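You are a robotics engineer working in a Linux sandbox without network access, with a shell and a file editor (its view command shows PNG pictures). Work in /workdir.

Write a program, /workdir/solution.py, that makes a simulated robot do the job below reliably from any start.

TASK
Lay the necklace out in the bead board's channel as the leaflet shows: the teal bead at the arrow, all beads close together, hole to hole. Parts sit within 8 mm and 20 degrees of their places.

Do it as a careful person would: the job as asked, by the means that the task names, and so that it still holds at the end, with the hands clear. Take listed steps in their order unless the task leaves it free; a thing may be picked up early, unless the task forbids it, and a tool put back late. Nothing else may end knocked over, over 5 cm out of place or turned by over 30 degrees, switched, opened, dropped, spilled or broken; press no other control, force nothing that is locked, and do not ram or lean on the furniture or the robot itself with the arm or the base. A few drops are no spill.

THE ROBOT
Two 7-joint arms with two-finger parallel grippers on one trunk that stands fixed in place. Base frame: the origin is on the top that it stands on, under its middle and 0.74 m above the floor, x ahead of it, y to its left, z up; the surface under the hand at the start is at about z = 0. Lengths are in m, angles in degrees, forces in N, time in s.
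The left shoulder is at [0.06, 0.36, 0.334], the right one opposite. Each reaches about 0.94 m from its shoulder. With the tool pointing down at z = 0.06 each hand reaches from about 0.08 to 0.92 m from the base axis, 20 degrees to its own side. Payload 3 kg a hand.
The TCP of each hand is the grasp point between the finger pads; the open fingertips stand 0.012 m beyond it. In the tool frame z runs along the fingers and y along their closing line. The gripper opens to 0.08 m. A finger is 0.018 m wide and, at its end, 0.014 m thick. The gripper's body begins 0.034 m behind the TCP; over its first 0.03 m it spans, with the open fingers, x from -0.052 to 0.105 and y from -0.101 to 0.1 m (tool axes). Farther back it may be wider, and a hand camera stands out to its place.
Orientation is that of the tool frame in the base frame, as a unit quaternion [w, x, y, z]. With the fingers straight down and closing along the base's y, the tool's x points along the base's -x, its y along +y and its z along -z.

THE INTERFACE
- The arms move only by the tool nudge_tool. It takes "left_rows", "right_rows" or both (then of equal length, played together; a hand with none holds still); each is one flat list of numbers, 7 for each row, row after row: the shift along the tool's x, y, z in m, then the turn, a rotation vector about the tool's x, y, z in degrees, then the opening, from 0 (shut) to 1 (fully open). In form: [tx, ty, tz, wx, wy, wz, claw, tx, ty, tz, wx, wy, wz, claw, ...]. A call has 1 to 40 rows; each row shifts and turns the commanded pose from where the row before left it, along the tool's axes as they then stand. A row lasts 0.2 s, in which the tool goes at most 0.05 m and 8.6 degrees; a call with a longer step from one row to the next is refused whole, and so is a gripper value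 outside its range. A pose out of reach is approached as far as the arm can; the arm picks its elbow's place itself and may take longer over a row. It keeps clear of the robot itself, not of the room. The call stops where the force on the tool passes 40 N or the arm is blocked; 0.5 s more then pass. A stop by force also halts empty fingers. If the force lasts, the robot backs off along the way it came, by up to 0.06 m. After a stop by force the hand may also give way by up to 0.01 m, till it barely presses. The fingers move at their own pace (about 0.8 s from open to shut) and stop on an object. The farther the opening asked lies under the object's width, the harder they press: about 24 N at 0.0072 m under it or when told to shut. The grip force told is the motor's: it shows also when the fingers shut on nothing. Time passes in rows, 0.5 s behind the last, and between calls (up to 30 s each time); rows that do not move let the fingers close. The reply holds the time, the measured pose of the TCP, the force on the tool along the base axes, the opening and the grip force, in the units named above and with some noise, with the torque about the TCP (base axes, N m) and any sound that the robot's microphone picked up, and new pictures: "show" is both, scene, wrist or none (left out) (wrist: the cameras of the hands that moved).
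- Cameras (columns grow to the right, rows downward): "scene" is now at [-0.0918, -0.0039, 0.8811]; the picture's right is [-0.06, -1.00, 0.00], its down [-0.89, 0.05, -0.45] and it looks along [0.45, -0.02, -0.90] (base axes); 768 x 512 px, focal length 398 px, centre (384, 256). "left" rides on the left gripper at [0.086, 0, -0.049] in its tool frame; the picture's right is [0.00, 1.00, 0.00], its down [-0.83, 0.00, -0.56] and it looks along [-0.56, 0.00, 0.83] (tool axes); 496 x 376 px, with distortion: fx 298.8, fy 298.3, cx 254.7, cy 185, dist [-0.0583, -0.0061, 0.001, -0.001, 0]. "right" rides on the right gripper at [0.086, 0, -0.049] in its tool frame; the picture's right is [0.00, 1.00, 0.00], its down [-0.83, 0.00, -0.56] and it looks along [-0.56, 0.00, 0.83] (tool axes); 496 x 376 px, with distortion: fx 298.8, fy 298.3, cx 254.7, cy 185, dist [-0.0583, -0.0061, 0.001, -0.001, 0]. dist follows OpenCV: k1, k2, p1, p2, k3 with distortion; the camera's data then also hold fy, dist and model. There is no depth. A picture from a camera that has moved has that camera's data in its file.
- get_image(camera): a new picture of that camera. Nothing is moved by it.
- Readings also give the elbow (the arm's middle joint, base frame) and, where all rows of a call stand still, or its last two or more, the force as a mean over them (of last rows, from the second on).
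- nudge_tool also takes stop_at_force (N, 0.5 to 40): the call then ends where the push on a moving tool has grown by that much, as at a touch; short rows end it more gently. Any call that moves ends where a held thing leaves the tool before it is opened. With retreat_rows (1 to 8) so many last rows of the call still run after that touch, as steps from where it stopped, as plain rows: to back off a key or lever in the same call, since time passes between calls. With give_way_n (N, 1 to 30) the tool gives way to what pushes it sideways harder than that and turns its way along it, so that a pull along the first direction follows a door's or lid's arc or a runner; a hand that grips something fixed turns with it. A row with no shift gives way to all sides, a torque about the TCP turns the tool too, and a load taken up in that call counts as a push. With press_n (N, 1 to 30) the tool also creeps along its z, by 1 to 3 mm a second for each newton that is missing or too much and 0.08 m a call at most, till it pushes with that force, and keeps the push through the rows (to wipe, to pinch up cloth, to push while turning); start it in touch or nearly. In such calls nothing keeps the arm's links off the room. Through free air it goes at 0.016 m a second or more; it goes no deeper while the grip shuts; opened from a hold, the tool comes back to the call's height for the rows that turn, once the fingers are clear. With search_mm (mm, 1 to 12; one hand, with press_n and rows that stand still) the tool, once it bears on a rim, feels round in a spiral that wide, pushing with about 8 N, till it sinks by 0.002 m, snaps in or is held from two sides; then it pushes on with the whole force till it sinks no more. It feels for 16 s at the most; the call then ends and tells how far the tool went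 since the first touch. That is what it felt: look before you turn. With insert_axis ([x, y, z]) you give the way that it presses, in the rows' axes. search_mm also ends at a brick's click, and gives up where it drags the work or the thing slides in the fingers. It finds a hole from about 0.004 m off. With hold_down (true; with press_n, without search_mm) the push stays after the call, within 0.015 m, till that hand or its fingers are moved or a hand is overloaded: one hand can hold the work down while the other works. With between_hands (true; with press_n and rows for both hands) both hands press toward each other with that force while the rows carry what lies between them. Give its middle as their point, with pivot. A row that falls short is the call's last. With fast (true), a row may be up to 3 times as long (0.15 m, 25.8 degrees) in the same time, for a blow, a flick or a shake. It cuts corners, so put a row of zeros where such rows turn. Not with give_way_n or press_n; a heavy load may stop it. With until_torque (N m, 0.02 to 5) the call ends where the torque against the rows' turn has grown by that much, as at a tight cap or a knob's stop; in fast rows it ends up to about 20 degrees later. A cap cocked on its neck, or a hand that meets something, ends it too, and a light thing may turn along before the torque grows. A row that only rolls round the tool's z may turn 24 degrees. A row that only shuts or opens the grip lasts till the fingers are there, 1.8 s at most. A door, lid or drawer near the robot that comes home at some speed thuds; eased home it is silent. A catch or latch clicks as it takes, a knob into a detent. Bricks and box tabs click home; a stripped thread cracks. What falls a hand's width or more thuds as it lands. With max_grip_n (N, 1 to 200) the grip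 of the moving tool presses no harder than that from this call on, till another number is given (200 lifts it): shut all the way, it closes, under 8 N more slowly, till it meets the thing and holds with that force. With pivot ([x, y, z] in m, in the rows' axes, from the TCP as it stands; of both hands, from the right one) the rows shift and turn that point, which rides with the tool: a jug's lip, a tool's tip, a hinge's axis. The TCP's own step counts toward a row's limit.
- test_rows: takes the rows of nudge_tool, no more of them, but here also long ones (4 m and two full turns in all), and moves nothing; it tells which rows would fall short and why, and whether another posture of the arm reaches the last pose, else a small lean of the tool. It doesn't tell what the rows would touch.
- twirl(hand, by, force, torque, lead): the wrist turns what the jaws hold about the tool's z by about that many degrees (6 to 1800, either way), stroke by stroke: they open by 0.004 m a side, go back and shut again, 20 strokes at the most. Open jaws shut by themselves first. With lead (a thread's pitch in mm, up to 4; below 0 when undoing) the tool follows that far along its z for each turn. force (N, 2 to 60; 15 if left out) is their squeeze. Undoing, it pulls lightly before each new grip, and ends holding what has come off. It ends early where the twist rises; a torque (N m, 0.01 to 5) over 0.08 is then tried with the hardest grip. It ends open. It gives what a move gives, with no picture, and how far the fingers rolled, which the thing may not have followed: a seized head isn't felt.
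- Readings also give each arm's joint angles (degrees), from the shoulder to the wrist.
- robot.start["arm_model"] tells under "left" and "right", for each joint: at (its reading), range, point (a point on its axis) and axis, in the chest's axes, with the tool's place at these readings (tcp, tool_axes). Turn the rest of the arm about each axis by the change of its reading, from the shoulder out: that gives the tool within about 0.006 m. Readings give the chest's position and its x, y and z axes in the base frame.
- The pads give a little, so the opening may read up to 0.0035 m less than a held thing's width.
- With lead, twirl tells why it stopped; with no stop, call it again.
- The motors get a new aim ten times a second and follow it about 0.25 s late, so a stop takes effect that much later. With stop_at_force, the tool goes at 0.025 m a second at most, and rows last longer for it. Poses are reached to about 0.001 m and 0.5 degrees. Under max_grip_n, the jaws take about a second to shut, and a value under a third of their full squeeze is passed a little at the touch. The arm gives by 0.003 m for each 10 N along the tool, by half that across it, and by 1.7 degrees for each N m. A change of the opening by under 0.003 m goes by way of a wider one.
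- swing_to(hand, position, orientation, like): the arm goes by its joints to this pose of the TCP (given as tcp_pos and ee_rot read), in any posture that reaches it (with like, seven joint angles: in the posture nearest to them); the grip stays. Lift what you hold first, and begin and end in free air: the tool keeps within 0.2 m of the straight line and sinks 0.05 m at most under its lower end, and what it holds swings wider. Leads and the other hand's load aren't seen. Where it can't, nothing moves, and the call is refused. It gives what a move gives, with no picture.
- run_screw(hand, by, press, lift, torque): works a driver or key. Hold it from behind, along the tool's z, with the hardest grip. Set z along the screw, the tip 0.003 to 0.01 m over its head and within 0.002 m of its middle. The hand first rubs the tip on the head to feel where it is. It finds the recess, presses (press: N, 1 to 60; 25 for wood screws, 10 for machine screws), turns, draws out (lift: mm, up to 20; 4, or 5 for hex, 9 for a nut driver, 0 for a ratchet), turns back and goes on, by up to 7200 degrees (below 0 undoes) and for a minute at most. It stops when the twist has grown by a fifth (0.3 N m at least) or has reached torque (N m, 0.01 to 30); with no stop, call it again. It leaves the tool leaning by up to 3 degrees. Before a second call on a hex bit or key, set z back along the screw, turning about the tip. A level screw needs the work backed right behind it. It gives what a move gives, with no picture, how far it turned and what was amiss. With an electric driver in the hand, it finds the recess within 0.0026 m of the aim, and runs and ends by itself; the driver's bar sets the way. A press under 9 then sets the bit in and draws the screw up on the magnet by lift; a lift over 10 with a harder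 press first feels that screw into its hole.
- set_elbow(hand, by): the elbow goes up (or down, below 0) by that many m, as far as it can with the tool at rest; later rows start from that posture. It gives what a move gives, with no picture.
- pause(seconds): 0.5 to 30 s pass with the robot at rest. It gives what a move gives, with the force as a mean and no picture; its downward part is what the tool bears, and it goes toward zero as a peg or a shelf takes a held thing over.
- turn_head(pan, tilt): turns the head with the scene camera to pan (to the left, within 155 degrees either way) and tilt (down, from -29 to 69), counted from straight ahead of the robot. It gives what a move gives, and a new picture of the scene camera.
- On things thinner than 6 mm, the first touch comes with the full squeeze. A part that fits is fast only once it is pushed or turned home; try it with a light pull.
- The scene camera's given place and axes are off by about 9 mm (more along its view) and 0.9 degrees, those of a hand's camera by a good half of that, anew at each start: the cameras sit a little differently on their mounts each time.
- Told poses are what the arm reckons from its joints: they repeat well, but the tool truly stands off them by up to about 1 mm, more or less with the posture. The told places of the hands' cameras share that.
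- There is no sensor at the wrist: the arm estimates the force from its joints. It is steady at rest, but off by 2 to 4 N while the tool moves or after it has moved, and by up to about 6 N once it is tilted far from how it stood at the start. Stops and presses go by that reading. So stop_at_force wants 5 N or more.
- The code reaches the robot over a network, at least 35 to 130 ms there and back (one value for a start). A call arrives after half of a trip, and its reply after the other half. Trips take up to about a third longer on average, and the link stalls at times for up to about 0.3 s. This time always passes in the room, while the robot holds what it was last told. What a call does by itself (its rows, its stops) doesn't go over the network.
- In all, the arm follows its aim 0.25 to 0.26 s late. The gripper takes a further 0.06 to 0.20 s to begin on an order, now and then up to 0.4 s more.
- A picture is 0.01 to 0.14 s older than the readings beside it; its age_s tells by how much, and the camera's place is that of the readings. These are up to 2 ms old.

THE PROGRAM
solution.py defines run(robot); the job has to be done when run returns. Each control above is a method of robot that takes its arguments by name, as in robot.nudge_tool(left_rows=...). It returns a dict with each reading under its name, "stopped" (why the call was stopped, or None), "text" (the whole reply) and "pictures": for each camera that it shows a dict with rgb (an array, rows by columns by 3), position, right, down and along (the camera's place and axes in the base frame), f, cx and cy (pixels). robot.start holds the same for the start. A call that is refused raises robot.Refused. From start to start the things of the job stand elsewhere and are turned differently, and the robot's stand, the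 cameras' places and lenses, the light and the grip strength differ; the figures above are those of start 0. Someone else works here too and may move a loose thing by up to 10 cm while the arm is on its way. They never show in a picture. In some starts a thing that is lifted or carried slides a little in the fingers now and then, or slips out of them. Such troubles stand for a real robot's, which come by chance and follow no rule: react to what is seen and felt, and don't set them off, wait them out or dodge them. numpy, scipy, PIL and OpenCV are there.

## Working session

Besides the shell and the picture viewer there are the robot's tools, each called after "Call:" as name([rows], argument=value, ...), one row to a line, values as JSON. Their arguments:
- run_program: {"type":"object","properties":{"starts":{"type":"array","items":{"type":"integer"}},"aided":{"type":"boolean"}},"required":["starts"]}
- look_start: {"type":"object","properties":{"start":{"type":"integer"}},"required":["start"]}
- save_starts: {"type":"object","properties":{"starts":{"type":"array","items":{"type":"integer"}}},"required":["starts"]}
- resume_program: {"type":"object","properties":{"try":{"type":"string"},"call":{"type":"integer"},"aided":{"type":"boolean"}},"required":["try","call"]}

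Start 0 reads:
time: 0.0
left_tcp_pos: [0.5637, 0.0646, 0.2792]
left_ee_rot: [0.0, -0.001, 1.0, 0.0]
left_force: [0.0, 0.0, 0.0]
left_moment: [0.0, 0.0, 0.0]
left_opening: 0.08
left_finger_force: 0.0
left_joint angles: [27.1, 9.2, 3.4, 114.8, -0.6, 56.0, 30.9]
left_elbow: [0.1751, 0.2961, 0.6331]
right_tcp_pos: [0.5066, -0.3171, 0.3303]
right_ee_rot: [0.0, -0.003, 1.0, 0.0]
right_force: [0.0, 0.0, 0.0]
right_moment: [0.0, 0.0, 0.0]
right_opening: 0.08
right_finger_force: 0.0
right_joint angles: [0.7, -16.9, 4.5, 137.2, 1.5, 59.6, 4.0]
right_elbow: [0.0471, -0.354, 0.6601]
chest position: [-0.0001, -0.0001, 0.334]
chest axes: [[1.0, 0.0004, 0.0], [-0.0004, 1.0, 0.0], [0.0, 0.0, 1.0]]
head pan, tilt: [-3.2, 63.5]
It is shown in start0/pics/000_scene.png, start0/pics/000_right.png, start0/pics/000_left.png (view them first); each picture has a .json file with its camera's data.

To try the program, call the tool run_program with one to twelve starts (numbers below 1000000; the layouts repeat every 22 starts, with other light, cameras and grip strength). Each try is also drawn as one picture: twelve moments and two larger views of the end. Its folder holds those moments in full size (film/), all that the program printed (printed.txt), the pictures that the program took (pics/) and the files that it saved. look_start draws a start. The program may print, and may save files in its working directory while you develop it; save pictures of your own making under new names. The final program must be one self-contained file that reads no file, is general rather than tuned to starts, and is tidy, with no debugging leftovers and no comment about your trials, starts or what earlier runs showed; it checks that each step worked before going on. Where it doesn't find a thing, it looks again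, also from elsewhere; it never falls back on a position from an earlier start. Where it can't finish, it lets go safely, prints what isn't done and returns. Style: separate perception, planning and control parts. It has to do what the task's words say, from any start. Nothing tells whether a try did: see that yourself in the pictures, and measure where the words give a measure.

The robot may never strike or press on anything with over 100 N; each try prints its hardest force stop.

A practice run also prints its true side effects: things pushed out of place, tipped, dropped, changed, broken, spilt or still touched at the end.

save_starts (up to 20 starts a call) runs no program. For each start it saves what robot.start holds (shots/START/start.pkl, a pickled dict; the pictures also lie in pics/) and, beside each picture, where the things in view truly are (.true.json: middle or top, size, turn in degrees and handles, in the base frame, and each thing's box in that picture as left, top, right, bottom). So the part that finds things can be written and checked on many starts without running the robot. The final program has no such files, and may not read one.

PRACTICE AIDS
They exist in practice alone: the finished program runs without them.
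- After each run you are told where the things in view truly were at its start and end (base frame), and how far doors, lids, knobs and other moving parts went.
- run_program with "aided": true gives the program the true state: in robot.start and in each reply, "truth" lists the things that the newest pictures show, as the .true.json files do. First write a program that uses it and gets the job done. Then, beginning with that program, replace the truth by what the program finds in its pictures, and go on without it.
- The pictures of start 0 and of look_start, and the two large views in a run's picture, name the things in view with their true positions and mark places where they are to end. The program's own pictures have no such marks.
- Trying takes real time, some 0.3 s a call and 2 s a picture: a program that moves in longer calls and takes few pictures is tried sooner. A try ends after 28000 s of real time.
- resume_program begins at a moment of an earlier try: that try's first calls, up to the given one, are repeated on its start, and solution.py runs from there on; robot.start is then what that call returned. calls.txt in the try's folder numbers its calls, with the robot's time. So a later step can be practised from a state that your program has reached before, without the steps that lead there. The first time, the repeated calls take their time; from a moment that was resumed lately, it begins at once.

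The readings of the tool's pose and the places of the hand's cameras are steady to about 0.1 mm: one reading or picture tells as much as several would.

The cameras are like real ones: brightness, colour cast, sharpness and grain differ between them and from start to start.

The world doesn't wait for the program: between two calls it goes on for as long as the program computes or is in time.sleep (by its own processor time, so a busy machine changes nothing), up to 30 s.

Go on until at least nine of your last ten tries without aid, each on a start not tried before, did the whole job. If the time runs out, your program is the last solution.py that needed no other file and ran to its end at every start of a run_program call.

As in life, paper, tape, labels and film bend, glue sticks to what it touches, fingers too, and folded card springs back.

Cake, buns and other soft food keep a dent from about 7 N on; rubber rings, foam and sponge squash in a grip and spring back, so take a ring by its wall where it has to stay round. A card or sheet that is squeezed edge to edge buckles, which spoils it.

```bash
cd /workdir; ls -laR . | head -50; cat start0/pics/*.json; nproc; free -g; python3 -c "import cv2, scipy, numpy; print(cv2.__version__, scipy.__version__, numpy.__version__)"
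```

```text
.:
total 16
drwxr-xr-x  4 agent agent 4096 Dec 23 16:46 .
drwxr-xr-x 22 root  root  4096 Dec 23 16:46 ..
drwxr-xr-x  2 agent agent 4096 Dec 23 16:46 pics
drwxr-xr-x  3 agent agent 4096 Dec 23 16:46 start0

./pics:
total 8
drwxr-xr-x 2 agent agent 4096 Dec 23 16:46 .
drwxr-xr-x 4 agent agent 4096 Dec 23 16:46 ..

./start0:
total 12
drwxr-xr-x 3 agent agent 4096 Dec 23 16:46 .
drwxr-xr-x 4 agent agent 4096 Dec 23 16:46 ..
drwxr-xr-x 2 agent agent 4096 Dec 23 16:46 pics

./start0/pics:
total 1116
drwxr-xr-x 2 agent agent   4096 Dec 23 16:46 .
drwxr-xr-x 3 agent agent   4096 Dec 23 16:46 ..
-rw-r--r-- 1 agent agent    275 Jan  1  1970 000_left.json
-rw-r--r-- 1 agent agent 273593 Jan  1  1970 000_left.png
-rw-r--r-- 1 agent agent    274 Jan  1  1970 000_right.json
-rw-r--r-- 1 agent agent 271320 Jan  1  1970 000_right.png
-rw-r--r-- 1 agent agent    200 Jan  1  1970 000_scene.json
-rw-r--r-- 1 agent agent 572560 Jan  1  1970 000_scene.png
{"position": [0.4789, 0.0639, 0.3276], "right": [-0.0008, 1.0, -0.0009], "down": [0.8275, 0.0012, 0.5615], "along": [0.5615, -0.0003, -0.8275], "f": 298.8, "cx": 254.7, "cy": 185.0, "fy": 298.3, "dist": [-0.0583, -0.0061, 0.001, -0.001, 0], "model": "radial", "age_s": 0.033}{"position": [0.421, -0.3182, 0.3792], "right": [-0.0037, 1.0, -0.0008], "down": [0.8268, 0.0036, 0.5625], "along": [0.5625, 0.0015, -0.8268], "f": 298.8, "cx": 254.7, "cy": 185.0, "fy": 298.3, "dist": [-0.0583, -0.0061, 0.001, -0.001, 0], "model": "radial", "age_s": 0.027}{"position": [-0.0918, -0.0039, 0.8811], "right": [-0.0555, -0.9985, 0.0], "down": [-0.8936, 0.0496, -0.4461], "along": [0.4454, -0.0247, -0.895], "f": 397.9, "cx": 384.0, "cy": 256.0, "age_s": 0.028}2
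               total        used        free      shared  buff/cache   available
Mem:               3           0           3           0           0           3
Swap:              0           0           0
4.12.0 1.16.1 2.3.5
```

View /workdir/start0/pics/000_scene.png

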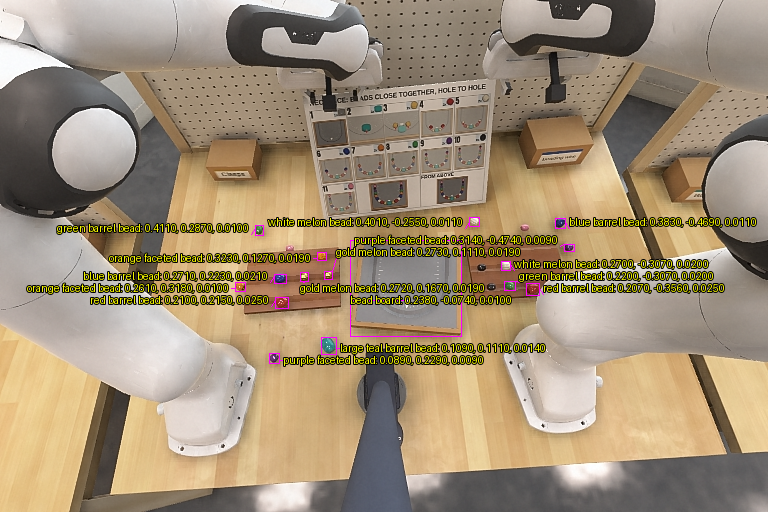

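View /workdir/start0/pics/000_right.png

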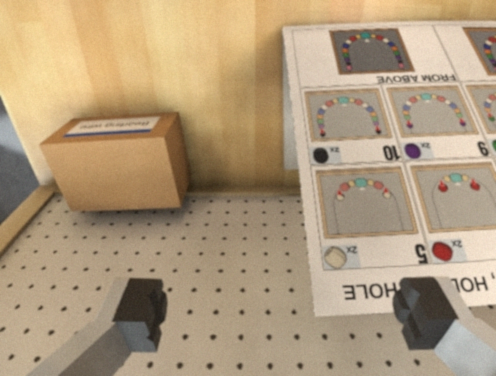

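View /workdir/start0/pics/000_left.png

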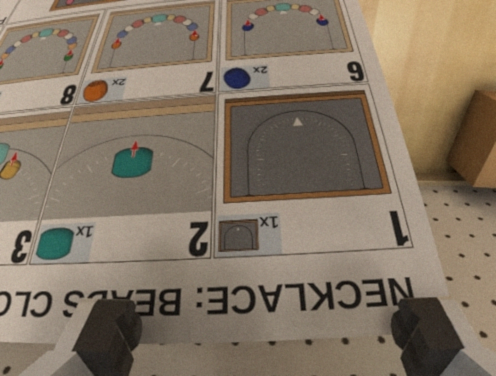

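Call:
save_starts(starts=[0,1,2,3,4,5,6,7,8,9,10,11,12,13,14,15,16,17,18,19])

```text
shots/0: start.pkl, pics/000_scene.true.json, pics/000_right.true.json, pics/000_left.true.json
shots/1: start.pkl, pics/000_scene.true.json, pics/000_right.true.json, pics/000_left.true.json
shots/2: start.pkl, pics/000_scene.true.json, pics/000_right.true.json, pics/000_left.true.json
shots/3: start.pkl, pics/000_scene.true.json, pics/000_right.true.json, pics/000_left.true.json
shots/4: start.pkl, pics/000_scene.true.json, pics/000_right.true.json, pics/000_left.true.json
shots/5: start.pkl, pics/000_scene.true.json, pics/000_right.true.json, pics/000_left.true.json
shots/6: start.pkl, pics/000_scene.true.json, pics/000_right.true.json, pics/000_left.true.json
shots/7: start.pkl, pics/000_scene.true.json, pics/000_right.true.json, pics/000_left.true.json
shots/8: start.pkl, pics/000_scene.true.json, pics/000_right.true.json, pics/000_left.true.json
shots/9: start.pkl, pics/000_scene.true.json, pics/000_right.true.json, pics/000_left.true.json
shots/10: start.pkl, pics/000_scene.true.json, pics/000_right.true.json, pics/000_left.true.json
shots/11: start.pkl, pics/000_scene.true.json, pics/000_right.true.json, pics/000_left.true.json
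shots/12: start.pkl, pics/000_scene.true.json, pics/000_right.true.json, pics/000_left.true.json
shots/13: start.pkl, pics/000_scene.true.json, pics/000_right.true.json, pics/000_left.true.json
shots/14: start.pkl, pics/000_scene.true.json, pics/000_right.true.json, pics/000_left.true.json
shots/15: start.pkl, pics/000_scene.true.json, pics/000_right.true.json, pics/000_left.true.json
shots/16: start.pkl, pics/000_scene.true.json, pics/000_right.true.json, pics/000_left.true.json
shots/17: start.pkl, pics/000_scene.true.json, pics/000_right.true.json, pics/000_left.true.json
shots/18: start.pkl, pics/000_scene.true.json, pics/000_right.true.json, pics/000_left.true.json
shots/19: start.pkl, pics/000_scene.true.json, pics/000_right.true.json, pics/000_left.true.json
```

Call:
look_start(start=1)

```text
time: 0.0
left_tcp_pos: [0.4587, 0.3387, 0.3234]
left_ee_rot: [0.001, 0.0, 1.0, 0.0]
left_force: [0.0, 0.0, 0.0]
left_moment: [0.0, 0.0, 0.0]
left_opening: 0.08
left_finger_force: 0.1
left_joint angles: [1.8, -25.5, 1.2, 146.0, 0.6, 59.3, 2.5]
left_elbow: [-0.001, 0.36, 0.655]
right_tcp_pos: [0.5396, -0.0494, 0.2768]
right_ee_rot: [0.0, 0.0, 1.0, 0.0]
right_force: [0.0, 0.0, 0.0]
right_moment: [0.0, 0.0, 0.0]
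right_opening: 0.08
right_finger_force: 0.1
right_joint angles: [46.4, 7.5, -13.9, 117.8, 2.2, 55.0, 31.4]
right_elbow: [0.158, -0.286, 0.6369]
chest position: [-0.0002, -0.0001, 0.3341]
chest axes: [[1.0, 0.0, 0.0], [0.0, 1.0, 0.0], [0.0, 0.0, 1.0]]
head pan, tilt: [11.0, 61.5]
pictures: runs/002_start1/pics/000_scene.png, runs/002_start1/pics/000_right.png, runs/002_start1/pics/000_left.png
```

```bash
cd /workdir; ls shots/0 shots/0/pics; cat shots/0/pics/000_scene.true.json; echo; cat shots/0/pics/000_left.true.json; echo; python3 -c "
import pickle
d=pickle.load(open('shots/0/start.pkl','rb'))
for k,v in d.items():
    if k=='pictures':
        for c,p in v.items(): print(c,{a:(b if a!='rgb' else b.shape) for a,b in p.items()})
    else: print(k,v)
"
```

```text
shots/0:
pics
start.pkl

shots/0/pics:
000_left.json
000_left.png
000_left.true.json
000_right.json
000_right.png
000_right.true.json
000_scene.json
000_scene.png
000_scene.true.json
{"time_s": 0.0, "things": [{"name": "bead board", "centre": [0.238, -0.074, 0.01], "size": [0.244, 0.215, 0.021], "yaw": -98.0, "tilt": 0, "foot_top_z": [0.0, 0.021], "box": [350, 240, 461, 336]}, {"name": "large teal barrel bead", "centre": [0.109, 0.111, 0.014], "size": [0.032, 0.028, 0.028], "yaw": -147.0, "tilt": 0, "foot_top_z": [0.0, 0.028], "box": [321, 337, 336, 354]}, {"name": "gold melon bead", "centre": [0.272, 0.167, 0.019], "size": [0.017, 0.02, 0.02], "yaw": -89.0, "tilt": 0, "foot_top_z": [0.009, 0.029], "box": [300, 272, 308, 281]}, {"name": "gold melon bead", "centre": [0.273, 0.111, 0.019], "size": [0.017, 0.02, 0.02], "yaw": -89.0, "tilt": 0, "foot_top_z": [0.009, 0.029], "box": [324, 271, 332, 279]}, {"name": "red barrel bead", "centre": [0.21, 0.215, 0.025], "size": [0.024, 0.024, 0.024], "yaw": -63.0, "tilt":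 0, "foot_top_z": [0.013, 0.037], "box": [275, 297, 288, 308]}, {"name": "red barrel bead", "centre": [0.207, -0.356, 0.025], "size": [0.024, 0.024, 0.024], "yaw": -70.0, "tilt": 0, "foot_top_z": [0.013, 0.037], "box": [526, 283, 539, 295]}, {"name": "white melon bead", "centre": [0.401, -0.255, 0.011], "size": [0.019, 0.021, 0.021], "yaw": -130.0, "tilt": 0, "foot_top_z": [0.0, 0.021], "box": [469, 217, 479, 226]}, {"name": "white melon bead", "centre": [0.27, -0.307, 0.02], "size": [0.019, 0.021, 0.021], "yaw": -90.0, "tilt": 0, "foot_top_z": [0.01, 0.031], "box": [501, 261, 510, 270]}, {"name": "blue barrel bead", "centre": [0.383, -0.469, 0.011], "size": [0.023, 0.022, 0.022], "yaw": -50.0, "tilt": 0, "foot_top_z": [0.0, 0.022], "box": [555, 218, 565, 228]}, {"name": "blue barrel bead", "centre": [0.271, 0.223, 0.021], "size": [0.023, 0.022, 0.022], "yaw": -89.0, "tilt": 0, "foot_top_z": [0.01, 0.032], "box": [274, 274, 286, 283]}, {"name": "orange faceted bead", "centre": [0.323, 0.127, 0.019], "size": [0.019, 0.02, 0.02], "yaw": -89.0, "tilt": 0, "foot_top_z": [0.009, 0.029], "box": [317, 252, 326, 260]}, {"name": "orange faceted bead", "centre": [0.261, 0.318, 0.01], "size": [0.019, 0.02, 0.02], "yaw": -122.0, "tilt": 0, "foot_top_z": [0.0, 0.02], "box": [235, 282, 245, 291]}, {"name": "green barrel bead", "centre": [0.411, 0.287, 0.01], "size": [0.021, 0.019, 0.019], "yaw": 173.0, "tilt": 0, "foot_top_z": [0.0, 0.019], "box": [255, 225, 263, 235]}, {"name": "green barrel bead", "centre": [0.22, -0.307, 0.02], "size": [0.021, 0.019, 0.019], "yaw": 56.0, "tilt": 4, "foot_top_z": [0.01, 0.03], "box": [504, 281, 515, 290]}, {"name": "purple faceted bead", "centre": [0.314, -0.474, 0.009], "size": [0.018, 0.018, 0.018], "yaw": 93.0, "tilt": 0, "foot_top_z": [0.0, 0.018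], "box": [564, 244, 574, 251]}, {"name": "purple faceted bead", "centre": [0.089, 0.229, 0.009], "size": [0.018, 0.018, 0.018], "yaw": -42.0, "tilt": 0, "foot_top_z": [0.0, 0.018], "box": [269, 353, 279, 363]}]}
{"time_s": 0.0, "things": [{"name": "bead board", "centre": [0.238, -0.074, 0.01], "size": [0.244, 0.215, 0.021], "yaw": -98.0, "tilt": 0, "foot_top_z": [0.0, 0.021]}, {"name": "large teal barrel bead", "centre": [0.109, 0.111, 0.014], "size": [0.032, 0.028, 0.028], "yaw": -147.0, "tilt": 0, "foot_top_z": [0.0, 0.028]}, {"name": "gold melon bead", "centre": [0.272, 0.167, 0.019], "size": [0.017, 0.02, 0.02], "yaw": -89.0, "tilt": 0, "foot_top_z": [0.009, 0.029]}, {"name": "gold melon bead", "centre": [0.273, 0.111, 0.019], "size": [0.017, 0.02, 0.02], "yaw": -89.0, "tilt": 0, "foot_top_z": [0.009, 0.029]}, {"name": "red barrel bead", "centre": [0.21, 0.215, 0.025], "size": [0.024, 0.024, 0.024], "yaw": -63.0, "tilt": 0, "foot_top_z": [0.013, 0.037]}, {"name": "red barrel bead", "centre": [0.207, -0.356, 0.025], "size": [0.024, 0.024, 0.024], "yaw": -70.0, "tilt": 0, "foot_top_z": [0.013, 0.037]}, {"name": "white melon bead", "centre": [0.401, -0.255, 0.011], "size": [0.019, 0.021, 0.021], "yaw": -130.0, "tilt": 0, "foot_top_z": [0.0, 0.021]}, {"name": "white melon bead", "centre": [0.27, -0.307, 0.02], "size": [0.019, 0.021, 0.021], "yaw": -90.0, "tilt": 0, "foot_top_z": [0.01, 0.031]}, {"name": "blue barrel bead", "centre": [0.383, -0.469, 0.011], "size": [0.023, 0.022, 0.022], "yaw": -50.0, "tilt": 0, "foot_top_z": [0.0, 0.022]}, {"name": "blue barrel bead", "centre": [0.271, 0.223, 0.021], "size": [0.023, 0.022, 0.022], "yaw": -89.0, "tilt": 0, "foot_top_z": [0.01, 0.032]}, {"name": "orange faceted bead", "centre": [0.323, 0.127, 0.019], "size": [0.019, 0.02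, 0.02], "yaw": -89.0, "tilt": 0, "foot_top_z": [0.009, 0.029]}, {"name": "orange faceted bead", "centre": [0.261, 0.318, 0.01], "size": [0.019, 0.02, 0.02], "yaw": -122.0, "tilt": 0, "foot_top_z": [0.0, 0.02]}, {"name": "green barrel bead", "centre": [0.411, 0.287, 0.01], "size": [0.021, 0.019, 0.019], "yaw": 173.0, "tilt": 0, "foot_top_z": [0.0, 0.019]}, {"name": "green barrel bead", "centre": [0.22, -0.307, 0.02], "size": [0.021, 0.019, 0.019], "yaw": 56.0, "tilt": 4, "foot_top_z": [0.01, 0.03]}, {"name": "purple faceted bead", "centre": [0.314, -0.474, 0.009], "size": [0.018, 0.018, 0.018], "yaw": 93.0, "tilt": 0, "foot_top_z": [0.0, 0.018]}, {"name": "purple faceted bead", "centre": [0.089, 0.229, 0.009], "size": [0.018, 0.018, 0.018], "yaw": -42.0, "tilt": 0, "foot_top_z": [0.0, 0.018]}]}
stopped None
text time: 0.0
left_tcp_pos: [0.5637, 0.0646, 0.2792]
left_ee_rot: [0.0, -0.001, 1.0, 0.0]
left_force: [0.0, 0.0, 0.0]
left_moment: [0.0, 0.0, 0.0]
left_opening: 0.08
left_finger_force: 0.0
left_joint angles: [27.1, 9.2, 3.4, 114.8, -0.6, 56.0, 30.9]
left_elbow: [0.1751, 0.2961, 0.6331]
right_tcp_pos: [0.5066, -0.3171, 0.3303]
right_ee_rot: [0.0, -0.003, 1.0, 0.0]
right_force: [0.0, 0.0, 0.0]
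right_moment: [0.0, 0.0, 0.0]
right_opening: 0.08
right_finger_force: 0.0
right_joint angles: [0.7, -16.9, 4.5, 137.2, 1.5, 59.6, 4.0]
right_elbow: [0.0471, -0.354, 0.6601]
chest position: [-0.0001, -0.0001, 0.334]
chest axes: [[1.0, 0.0004, 0.0], [-0.0004, 1.0, 0.0], [0.0, 0.0, 1.0]]
head pan, tilt: [-3.2, 63.5]
time 0.0
left_tcp_pos [0.5637, 0.0646, 0.2792]
left_ee_rot [0.0, -0.001, 1.0, 0.0]
left_force [0.0, 0.0, 0.0]
left_moment [0.0, 0.0, 0.0]
left_opening 0.08
left_finger_force 0.0
left_joint angles [27.1, 9.2, 3.4, 114.8, -0.6, 56.0, 30.9]
left_elbow [0.1751, 0.2961, 0.6331]
right_tcp_pos [0.5066, -0.3171, 0.3303]
right_ee_rot [0.0, -0.003, 1.0, 0.0]
right_force [0.0, 0.0, 0.0]
right_moment [0.0, 0.0, 0.0]
right_opening 0.08
right_finger_force 0.0
right_joint angles [0.7, -16.9, 4.5, 137.2, 1.5, 59.6, 4.0]
right_elbow [0.0471, -0.354, 0.6601]
chest position [-0.0001, -0.0001, 0.334]
chest axes [[1.0, 0.0004, 0.0], [-0.0004, 1.0, 0.0], [0.0, 0.0, 1.0]]
head pan, tilt [-3.2, 63.5]
scene {'position': array([-0.0918, -0.0039,  0.8811]), 'right': array([-0.0555, -0.9985,  0.    ]), 'down': array([-0.8936,  0.0496, -0.4461]), 'along': array([ 0.4454, -0.0247, -0.895 ]), 'f': 397.9, 'cx': 384.0, 'cy': 256.0, 'age_s': 0.028, 'rgb': (512, 768, 3)}
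right {'position': array([ 0.421 , -0.3182,  0.3792]), 'right': array([-3.7e-03,  1.0e+00, -8.0e-04]), 'down': array([0.8268, 0.0036, 0.5625]), 'along': array([ 0.5625,  0.0015, -0.8268]), 'f': 298.8, 'cx': 254.7, 'cy': 185.0, 'fy': 298.3, 'dist': array([-0.0583, -0.0061,  0.001 , -0.001 ,  0.    ]), 'model': 'radial', 'age_s': 0.027, 'rgb': (376, 496, 3)}
left {'position': array([0.4789, 0.0639, 0.3276]), 'right': array([-8.e-04,  1.e+00, -9.e-04]), 'down': array([0.8275, 0.0012, 0.5615]), 'along': array([ 5.615e-01, -3.000e-04, -8.275e-01]), 'f': 298.8, 'cx': 254.7, 'cy': 185.0, 'fy': 298.3, 'dist': array([-0.0583, -0.0061,  0.001 , -0.001 ,  0.    ]), 'model': 'radial', 'age_s': 0.033, 'rgb': (376, 496, 3)}
arm_model {'left': {'at': [27.09, 9.22, 3.44, 114.82, -0.62, 56.01, 30.89], 'range': [[-164.0, 164.0], [-99.0, 99.0], [-164.0, 164.0], [6.0, 174.0], [-164.0, 164.0], [-33.0, 179.0], [-209.0, 119.0]], 'point': [[0.06, 0.36, 0.0], [0.06, 0.36, 0.0], [0.1051, 0.3369, 0.312], [0.1752, 0.2955, 0.2988], [0.4885, 0.1094, 0.1523], [0.4885, 0.1094, 0.1523], [0.564, 0.0643, 0.0453]], 'axis': [[0.0, 0.0, -1.0], [0.4554, 0.8903, 0.0], [-0.1426, 0.073, -0.9871], [0.5073, 0.8617, -0.0096], [-0.7115, 0.4251, 0.5595], [0.5125, 0.8587, -0.0006], [0.0007, 0.0003, 1.0]], 'slides': [False, False, False, False, False, False, False], 'tcp': [0.5639, 0.0643, -0.0547], 'tool_axes': [[-1.0, -0.0011, 0.0007], [-0.0011, 1.0, -0.0003], [-0.0007, -0.0003, -1.0]]}, 'right': {'at': [0.71, -16.92, 4.48, 137.25, 1.52, 59.59, 3.99], 'range': [[-164.0, 164.0], [-99.0, 99.0], [-164.0, 164.0], [6.0, 174.0], [-164.0, 164.0], [-33.0, 179.0], [-209.0, 119.0]], 'point': [[0.06, -0.36, 0.0], [0.06, -0.36, 0.0], [-0.032, -0.3611, 0.3024], [0.0466, -0.3537, 0.3263], [0.4185, -0.3241, 0.2033], [0.4185, -0.3241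, 0.2033], [0.5063, -0.3176, 0.0964]], 'axis': [[0.0, 0.0, 1.0], [-0.0124, 0.9999, 0.0], [-0.291, -0.0036, 0.9567], [-0.087, 0.996, -0.0227], [0.8605, 0.0636, -0.5055], [-0.0737, 0.9973, 0.0001], [0.0008, 0.0002, -1.0]], 'slides': [False, False, False, False, False, False, False], 'tcp': [0.5064, -0.3175, -0.0036], 'tool_axes': [[-1.0, -0.004, -0.0008], [-0.004, 1.0, 0.0002], [0.0008, 0.0002, -1.0]]}}
```

View /workdir/runs/002_start1/pics/000_scene.png

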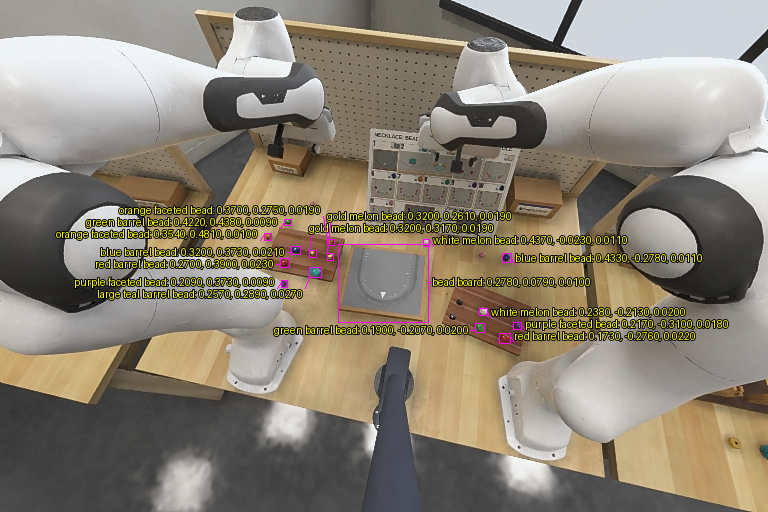

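Call:
save_starts(starts=[20,21,22,23,24,25,26,27,28,29,30,31,32,33,34,35,36,37,38,39])

```text
shots/20: start.pkl, pics/000_scene.true.json, pics/000_right.true.json, pics/000_left.true.json
shots/21: start.pkl, pics/000_scene.true.json, pics/000_right.true.json, pics/000_left.true.json
shots/22: start.pkl, pics/000_scene.true.json, pics/000_right.true.json, pics/000_left.true.json
shots/23: start.pkl, pics/000_scene.true.json, pics/000_right.true.json, pics/000_left.true.json
shots/24: start.pkl, pics/000_scene.true.json, pics/000_right.true.json, pics/000_left.true.json
shots/25: start.pkl, pics/000_scene.true.json, pics/000_right.true.json, pics/000_left.true.json
shots/26: start.pkl, pics/000_scene.true.json, pics/000_right.true.json, pics/000_left.true.json
shots/27: start.pkl, pics/000_scene.true.json, pics/000_right.true.json, pics/000_left.true.json
shots/28: start.pkl, pics/000_scene.true.json, pics/000_right.true.json, pics/000_left.true.json
shots/29: start.pkl, pics/000_scene.true.json, pics/000_right.true.json, pics/000_left.true.json
shots/30: start.pkl, pics/000_scene.true.json, pics/000_right.true.json, pics/000_left.true.json
shots/31: start.pkl, pics/000_scene.true.json, pics/000_right.true.json, pics/000_left.true.json
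shots/32: start.pkl, pics/000_scene.true.json, pics/000_right.true.json, pics/000_left.true.json
shots/33: start.pkl, pics/000_scene.true.json, pics/000_right.true.json, pics/000_left.true.json
shots/34: start.pkl, pics/000_scene.true.json, pics/000_right.true.json, pics/000_left.true.json
shots/35: start.pkl, pics/000_scene.true.json, pics/000_right.true.json, pics/000_left.true.json
shots/36: start.pkl, pics/000_scene.true.json, pics/000_right.true.json, pics/000_left.true.json
shots/37: start.pkl, pics/000_scene.true.json, pics/000_right.true.json, pics/000_left.true.json
shots/38: start.pkl, pics/000_scene.true.json, pics/000_right.true.json, pics/000_left.true.json
shots/39: start.pkl, pics/000_scene.true.json, pics/000_right.true.json, pics/000_left.true.json
```

```bash
cd /workdir; mkdir -p v; cat > util.py <<'E'
import pickle, json, numpy as np, cv2
def load(s): return pickle.load(open(f'/workdir/shots/{s}/start.pkl','rb'))
def truth(s,c='scene'): return json.load(open(f'/workdir/shots/{s}/pics/000_{c}.true.json'))['things']
def save(n,im): cv2.imwrite('/workdir/v/'+n, im[...,::-1] if im.ndim==3 else im)
E
python3 -c "
from util import *
d=load(0); im=d['pictures']['scene']['rgb']
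save('a.png',cv2.resize(im[70:380,220:600],None,fx=4,fy=4,interpolation=cv2.INTER_CUBIC))
for s in range(40):
    t=truth(s); d=load(s)
    print(s,len(t),[(x['centre'],x['size'],x['yaw']) for x in t if x['name']=='bead board'], d['left_tcp_pos'],d['right_tcp_pos'],d['head pan, tilt'], d['pictures']['scene']['position'])
for s in range(22):
    print(s,[ (x['name'].split()[0]+x['name'].split()[1][0]) for x in truth(s)])
"
```

```text
0 16 [([0.238, -0.074, 0.01], [0.244, 0.215, 0.021], -98.0)] [0.5637, 0.0646, 0.2792] [0.5066, -0.3171, 0.3303] [-3.2, 63.5] [-0.0918 -0.0039  0.8811]
1 16 [([0.278, 0.079, 0.01], [0.244, 0.215, 0.021], -86.0)] [0.4587, 0.3387, 0.3234] [0.5396, -0.0494, 0.2768] [11.0, 61.5] [-0.0903  0.0135  0.8836]
2 16 [([0.307, -0.021, 0.01], [0.244, 0.215, 0.021], -90.0)] [0.6144, 0.1933, 0.2441] [0.6234, -0.2911, 0.3299] [-6.6, 67.1] [-0.0973 -0.0072  0.877 ]
3 16 [([0.25, -0.019, 0.01], [0.244, 0.215, 0.021], -168.0)] [0.5797, 0.3123, 0.3342] [0.541, -0.1875, 0.3334] [-4.1, 66.8] [-0.0967 -0.0045  0.8774]
4 16 [([0.248, -0.02, 0.01], [0.244, 0.215, 0.021], -90.0)] [0.5504, 0.1032, 0.2469] [0.5593, -0.2807, 0.346] [-6.0, 68.1] [-0.0988 -0.0064  0.8759]
5 16 [([0.294, 0.028, 0.01], [0.244, 0.215, 0.021], -89.0)] [0.5316, 0.2654, 0.3444] [0.5034, -0.1634, 0.2983] [8.3, 64.2] [-0.0934  0.0097  0.8803]
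6 16 [([0.341, -0.036, 0.01], [0.244, 0.215, 0.021], -173.0)] [0.6207, 0.2434, 0.3446] [0.553, -0.2726, 0.3489] [-10.8, 62.9] [-0.0922 -0.0129  0.8819]
7 16 [([0.272, 0.082, 0.01], [0.244, 0.215, 0.021], -1.0)] [0.5432, 0.3946, 0.2578] [0.6826, -0.1134, 0.2877] [6.4, 62.1] [-0.0903  0.0078  0.8828]
8 16 [([0.206, -0.015, 0.01], [0.244, 0.215, 0.021], -12.0)] [0.5801, 0.3107, 0.2878] [0.5573, -0.2072, 0.286] [4.7, 64.5] [-0.0933  0.0055  0.88  ]
9 16 [([0.259, -0.067, 0.01], [0.244, 0.215, 0.021], -86.0)] [0.5342, 0.1677, 0.28] [0.4729, -0.2938, 0.3143] [-1.3, 65.9] [-0.0952 -0.0015  0.8783]
10 16 [([0.31, -0.126, 0.01], [0.244, 0.215, 0.021], -87.0)] [0.6633, 0.0444, 0.3473] [0.3582, -0.4162, 0.2754] [-9.7, 63.9] [-0.0933 -0.0114  0.8807]
11 16 [([0.314, 0.092, 0.01], [0.244, 0.215, 0.021], -92.0)] [0.4931, 0.4224, 0.3291] [0.5848, -0.0541, 0.2652] [-1.0, 65.8] [-0.0951 -0.0013  0.8785]
12 16 [([0.3, -0.039, 0.01], [0.244, 0.215, 0.021], 177.0)] [0.5184, 0.2133, 0.2591] [0.6044, -0.2524, 0.2994] [-9.1, 66.9] [-0.0975 -0.01    0.8772]
13 16 [([0.274, 0.069, 0.01], [0.244, 0.215, 0.021], 90.0)] [0.4552, 0.3882, 0.313] [0.5854, -0.1299, 0.348] [16.8, 67.1] [-0.0996  0.0182  0.877 ]
14 16 [([0.268, -0.012, 0.01], [0.244, 0.215, 0.021], -93.0)] [0.5404, 0.1456, 0.2776] [0.5307, -0.2589, 0.2818] [3.2, 60.0] [-0.087   0.0041  0.8855]
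15 16 [([0.316, -0.033, 0.01], [0.244, 0.215, 0.021], -89.0)] [0.5442, 0.2086, 0.2985] [0.5172, -0.306, 0.3437] [-6.2, 63.0] [-0.0915 -0.0074  0.8817]
16 16 [([0.282, -0.005, 0.01], [0.244, 0.215, 0.021], -92.0)] [0.5322, 0.3377, 0.3432] [0.5383, -0.1947, 0.3256] [-1.5, 65.2] [-0.0943 -0.0018  0.8791]
17 16 [([0.291, 0.09, 0.01], [0.244, 0.215, 0.021], -86.0)] [0.506, 0.4557, 0.3512] [0.5953, -0.0653, 0.3115] [13.8, 60.2] [-0.0893  0.0173  0.8853]
18 16 [([0.291, -0.009, 0.01], [0.244, 0.215, 0.021], -90.0)] [0.461, 0.2335, 0.3229] [0.5306, -0.176, 0.2709] [-4.4, 66.7] [-0.0966 -0.005   0.8775]
19 16 [([0.252, -0.016, 0.01], [0.244, 0.215, 0.021], -91.0)] [0.494, 0.266, 0.2725] [0.5532, -0.1696, 0.2787] [-4.5, 66.0] [-0.0955 -0.0051  0.8783]
20 16 [([0.313, -0.121, 0.01], [0.244, 0.215, 0.021], -88.0)] [0.6693, 0.0524, 0.2726] [0.447, -0.3884, 0.2951] [-12.2, 65.0] [-0.0954 -0.014   0.8794]
21 16 [([0.275, -0.029, 0.01], [0.244, 0.215, 0.021], -91.0)] [0.5074, 0.1996, 0.2931] [0.4918, -0.2247, 0.3325] [-7.1, 67.2] [-0.0975 -0.0077  0.877 ]
22 16 [([0.238, -0.074, 0.01], [0.244, 0.215, 0.021], -98.0)] [0.4803, 0.0669, 0.243] [0.4167, -0.3232, 0.2873] [-9.6, 66.8] [-0.0974 -0.0106  0.8775]
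23 16 [([0.278, 0.079, 0.01], [0.244, 0.215, 0.021], -86.0)] [0.5172, 0.3499, 0.2432] [0.5579, -0.0483, 0.3378] [5.7, 64.8] [-0.094   0.0066  0.8796]
24 16 [([0.307, -0.021, 0.01], [0.244, 0.215, 0.021], -90.0)] [0.6339, 0.2238, 0.2484] [0.5018, -0.2341, 0.2739] [-4.6, 68.1] [-0.0986 -0.005   0.876 ]
25 16 [([0.25, -0.019, 0.01], [0.244, 0.215, 0.021], -168.0)] [0.5524, 0.2095, 0.3068] [0.5196, -0.202, 0.2476] [5.6, 66.9] [-0.0969  0.0062  0.8773]
26 16 [([0.248, -0.02, 0.01], [0.244, 0.215, 0.021], -90.0)] [0.5916, 0.1716, 0.2962] [0.5378, -0.2778, 0.2809] [-0.6, 68.0] [-9.830e-02 -8.000e-04  8.761e-01]
27 16 [([0.294, 0.028, 0.01], [0.244, 0.215, 0.021], -89.0)] [0.5244, 0.3968, 0.2951] [0.5002, -0.1693, 0.258] [3.2, 64.5] [-0.0932  0.0037  0.8801]
28 16 [([0.341, -0.035, 0.01], [0.244, 0.215, 0.021], -173.0)] [0.5978, 0.1903, 0.3087] [0.6191, -0.2659, 0.2526] [-8.3, 63.5] [-0.0925 -0.0099  0.8812]
29 16 [([0.272, 0.082, 0.01], [0.244, 0.215, 0.021], -1.0)] [0.519, 0.426, 0.2548] [0.513, -0.063, 0.2609] [6.1, 63.8] [-0.0912  0.0074  0.8778]
30 16 [([0.206, -0.015, 0.01], [0.244, 0.215, 0.021], -12.0)] [0.5976, 0.2426, 0.3313] [0.6324, -0.2409, 0.3241] [6.5, 67.1] [-0.0973  0.0072  0.8771]
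31 16 [([0.259, -0.067, 0.01], [0.244, 0.215, 0.021], -86.0)] [0.5933, 0.1026, 0.2494] [0.5717, -0.3852, 0.3245] [-12.4, 62.0] [-0.0912 -0.0152  0.883 ]
32 16 [([0.31, -0.126, 0.01], [0.244, 0.215, 0.021], -87.0)] [0.6217, 0.0358, 0.3445] [0.467, -0.4204, 0.2843] [-8.1, 64.7] [-0.0941 -0.0094  0.8798]
33 16 [([0.314, 0.092, 0.01], [0.244, 0.215, 0.021], -92.0)] [0.4732, 0.3902, 0.3129] [0.5793, -0.0671, 0.3338] [0.4, 67.3] [-9.730e-02  4.000e-04  8.769e-01]
34 16 [([0.3, -0.039, 0.01], [0.244, 0.215, 0.021], 177.0)] [0.5705, 0.2106, 0.2504] [0.5909, -0.286, 0.2967] [0.3, 65.9] [-9.520e-02  3.000e-04  8.784e-01]
35 16 [([0.274, 0.069, 0.01], [0.244, 0.215, 0.021], 90.0)] [0.4859, 0.4634, 0.2858] [0.5663, -0.0452, 0.3449] [16.9, 66.7] [-0.0991  0.0185  0.8775]
36 16 [([0.268, -0.012, 0.01], [0.244, 0.215, 0.021], -93.0)] [0.5133, 0.1946, 0.3457] [0.4721, -0.2746, 0.2826] [3.0, 65.2] [-0.0943  0.0035  0.8793]
37 16 [([0.316, -0.033, 0.01], [0.244, 0.215, 0.021], -89.0)] [0.5923, 0.2128, 0.3082] [0.5702, -0.3089, 0.325] [-8.7, 64.9] [-0.0945 -0.01    0.8796]
38 16 [([0.282, -0.005, 0.01], [0.244, 0.215, 0.021], -92.0)] [0.5295, 0.245, 0.2795] [0.6362, -0.2627, 0.2894] [-3.0, 65.4] [-0.0946 -0.0035  0.879 ]
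39 16 [([0.291, 0.09, 0.01], [0.244, 0.215, 0.021], -86.0)] [0.5175, 0.4283, 0.2449] [0.6245, -0.1168, 0.2923] [12.6, 64.1] [-0.0942  0.0147  0.8805]
0 ['beadb', 'larget', 'goldm', 'goldm', 'redb', 'redb', 'whitem', 'whitem', 'blueb', 'blueb', 'orangef', 'orangef', 'greenb', 'greenb', 'purplef', 'purplef']
1 ['beadb', 'larget', 'goldm', 'goldm', 'redb', 'redb', 'whitem', 'whitem', 'blueb', 'blueb', 'orangef', 'orangef', 'greenb', 'greenb', 'purplef', 'purplef']
2 ['beadb', 'larget', 'goldm', 'goldm', 'redb', 'redb', 'whitem', 'whitem', 'blueb', 'blueb', 'orangef', 'orangef', 'greenb', 'greenb', 'purplef', 'purplef']
3 ['beadb', 'larget', 'goldm', 'goldm', 'redb', 'redb', 'whitem', 'whitem', 'blueb', 'blueb', 'orangef', 'orangef', 'greenb', 'greenb', 'purplef', 'purplef']
4 ['beadb', 'larget', 'goldm', 'goldm', 'redb', 'redb', 'whitem', 'whitem', 'blueb', 'blueb', 'orangef', 'orangef', 'greenb', 'greenb', 'purplef', 'purplef']
5 ['beadb', 'larget', 'goldm', 'goldm', 'redb', 'redb', 'whitem', 'whitem', 'blueb', 'blueb', 'orangef', 'orangef', 'greenb', 'greenb', 'purplef', 'purplef']Traceback (most recent call last):
  File "<string>", line 9, in <module>
    print(s,[ (x['name'].split()[0]+x['name'].split()[1][0]) for x in truth(s)])
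                                    ~~~~~~~~~~~~~~~~~^^^
IndexError: list index out of range
```

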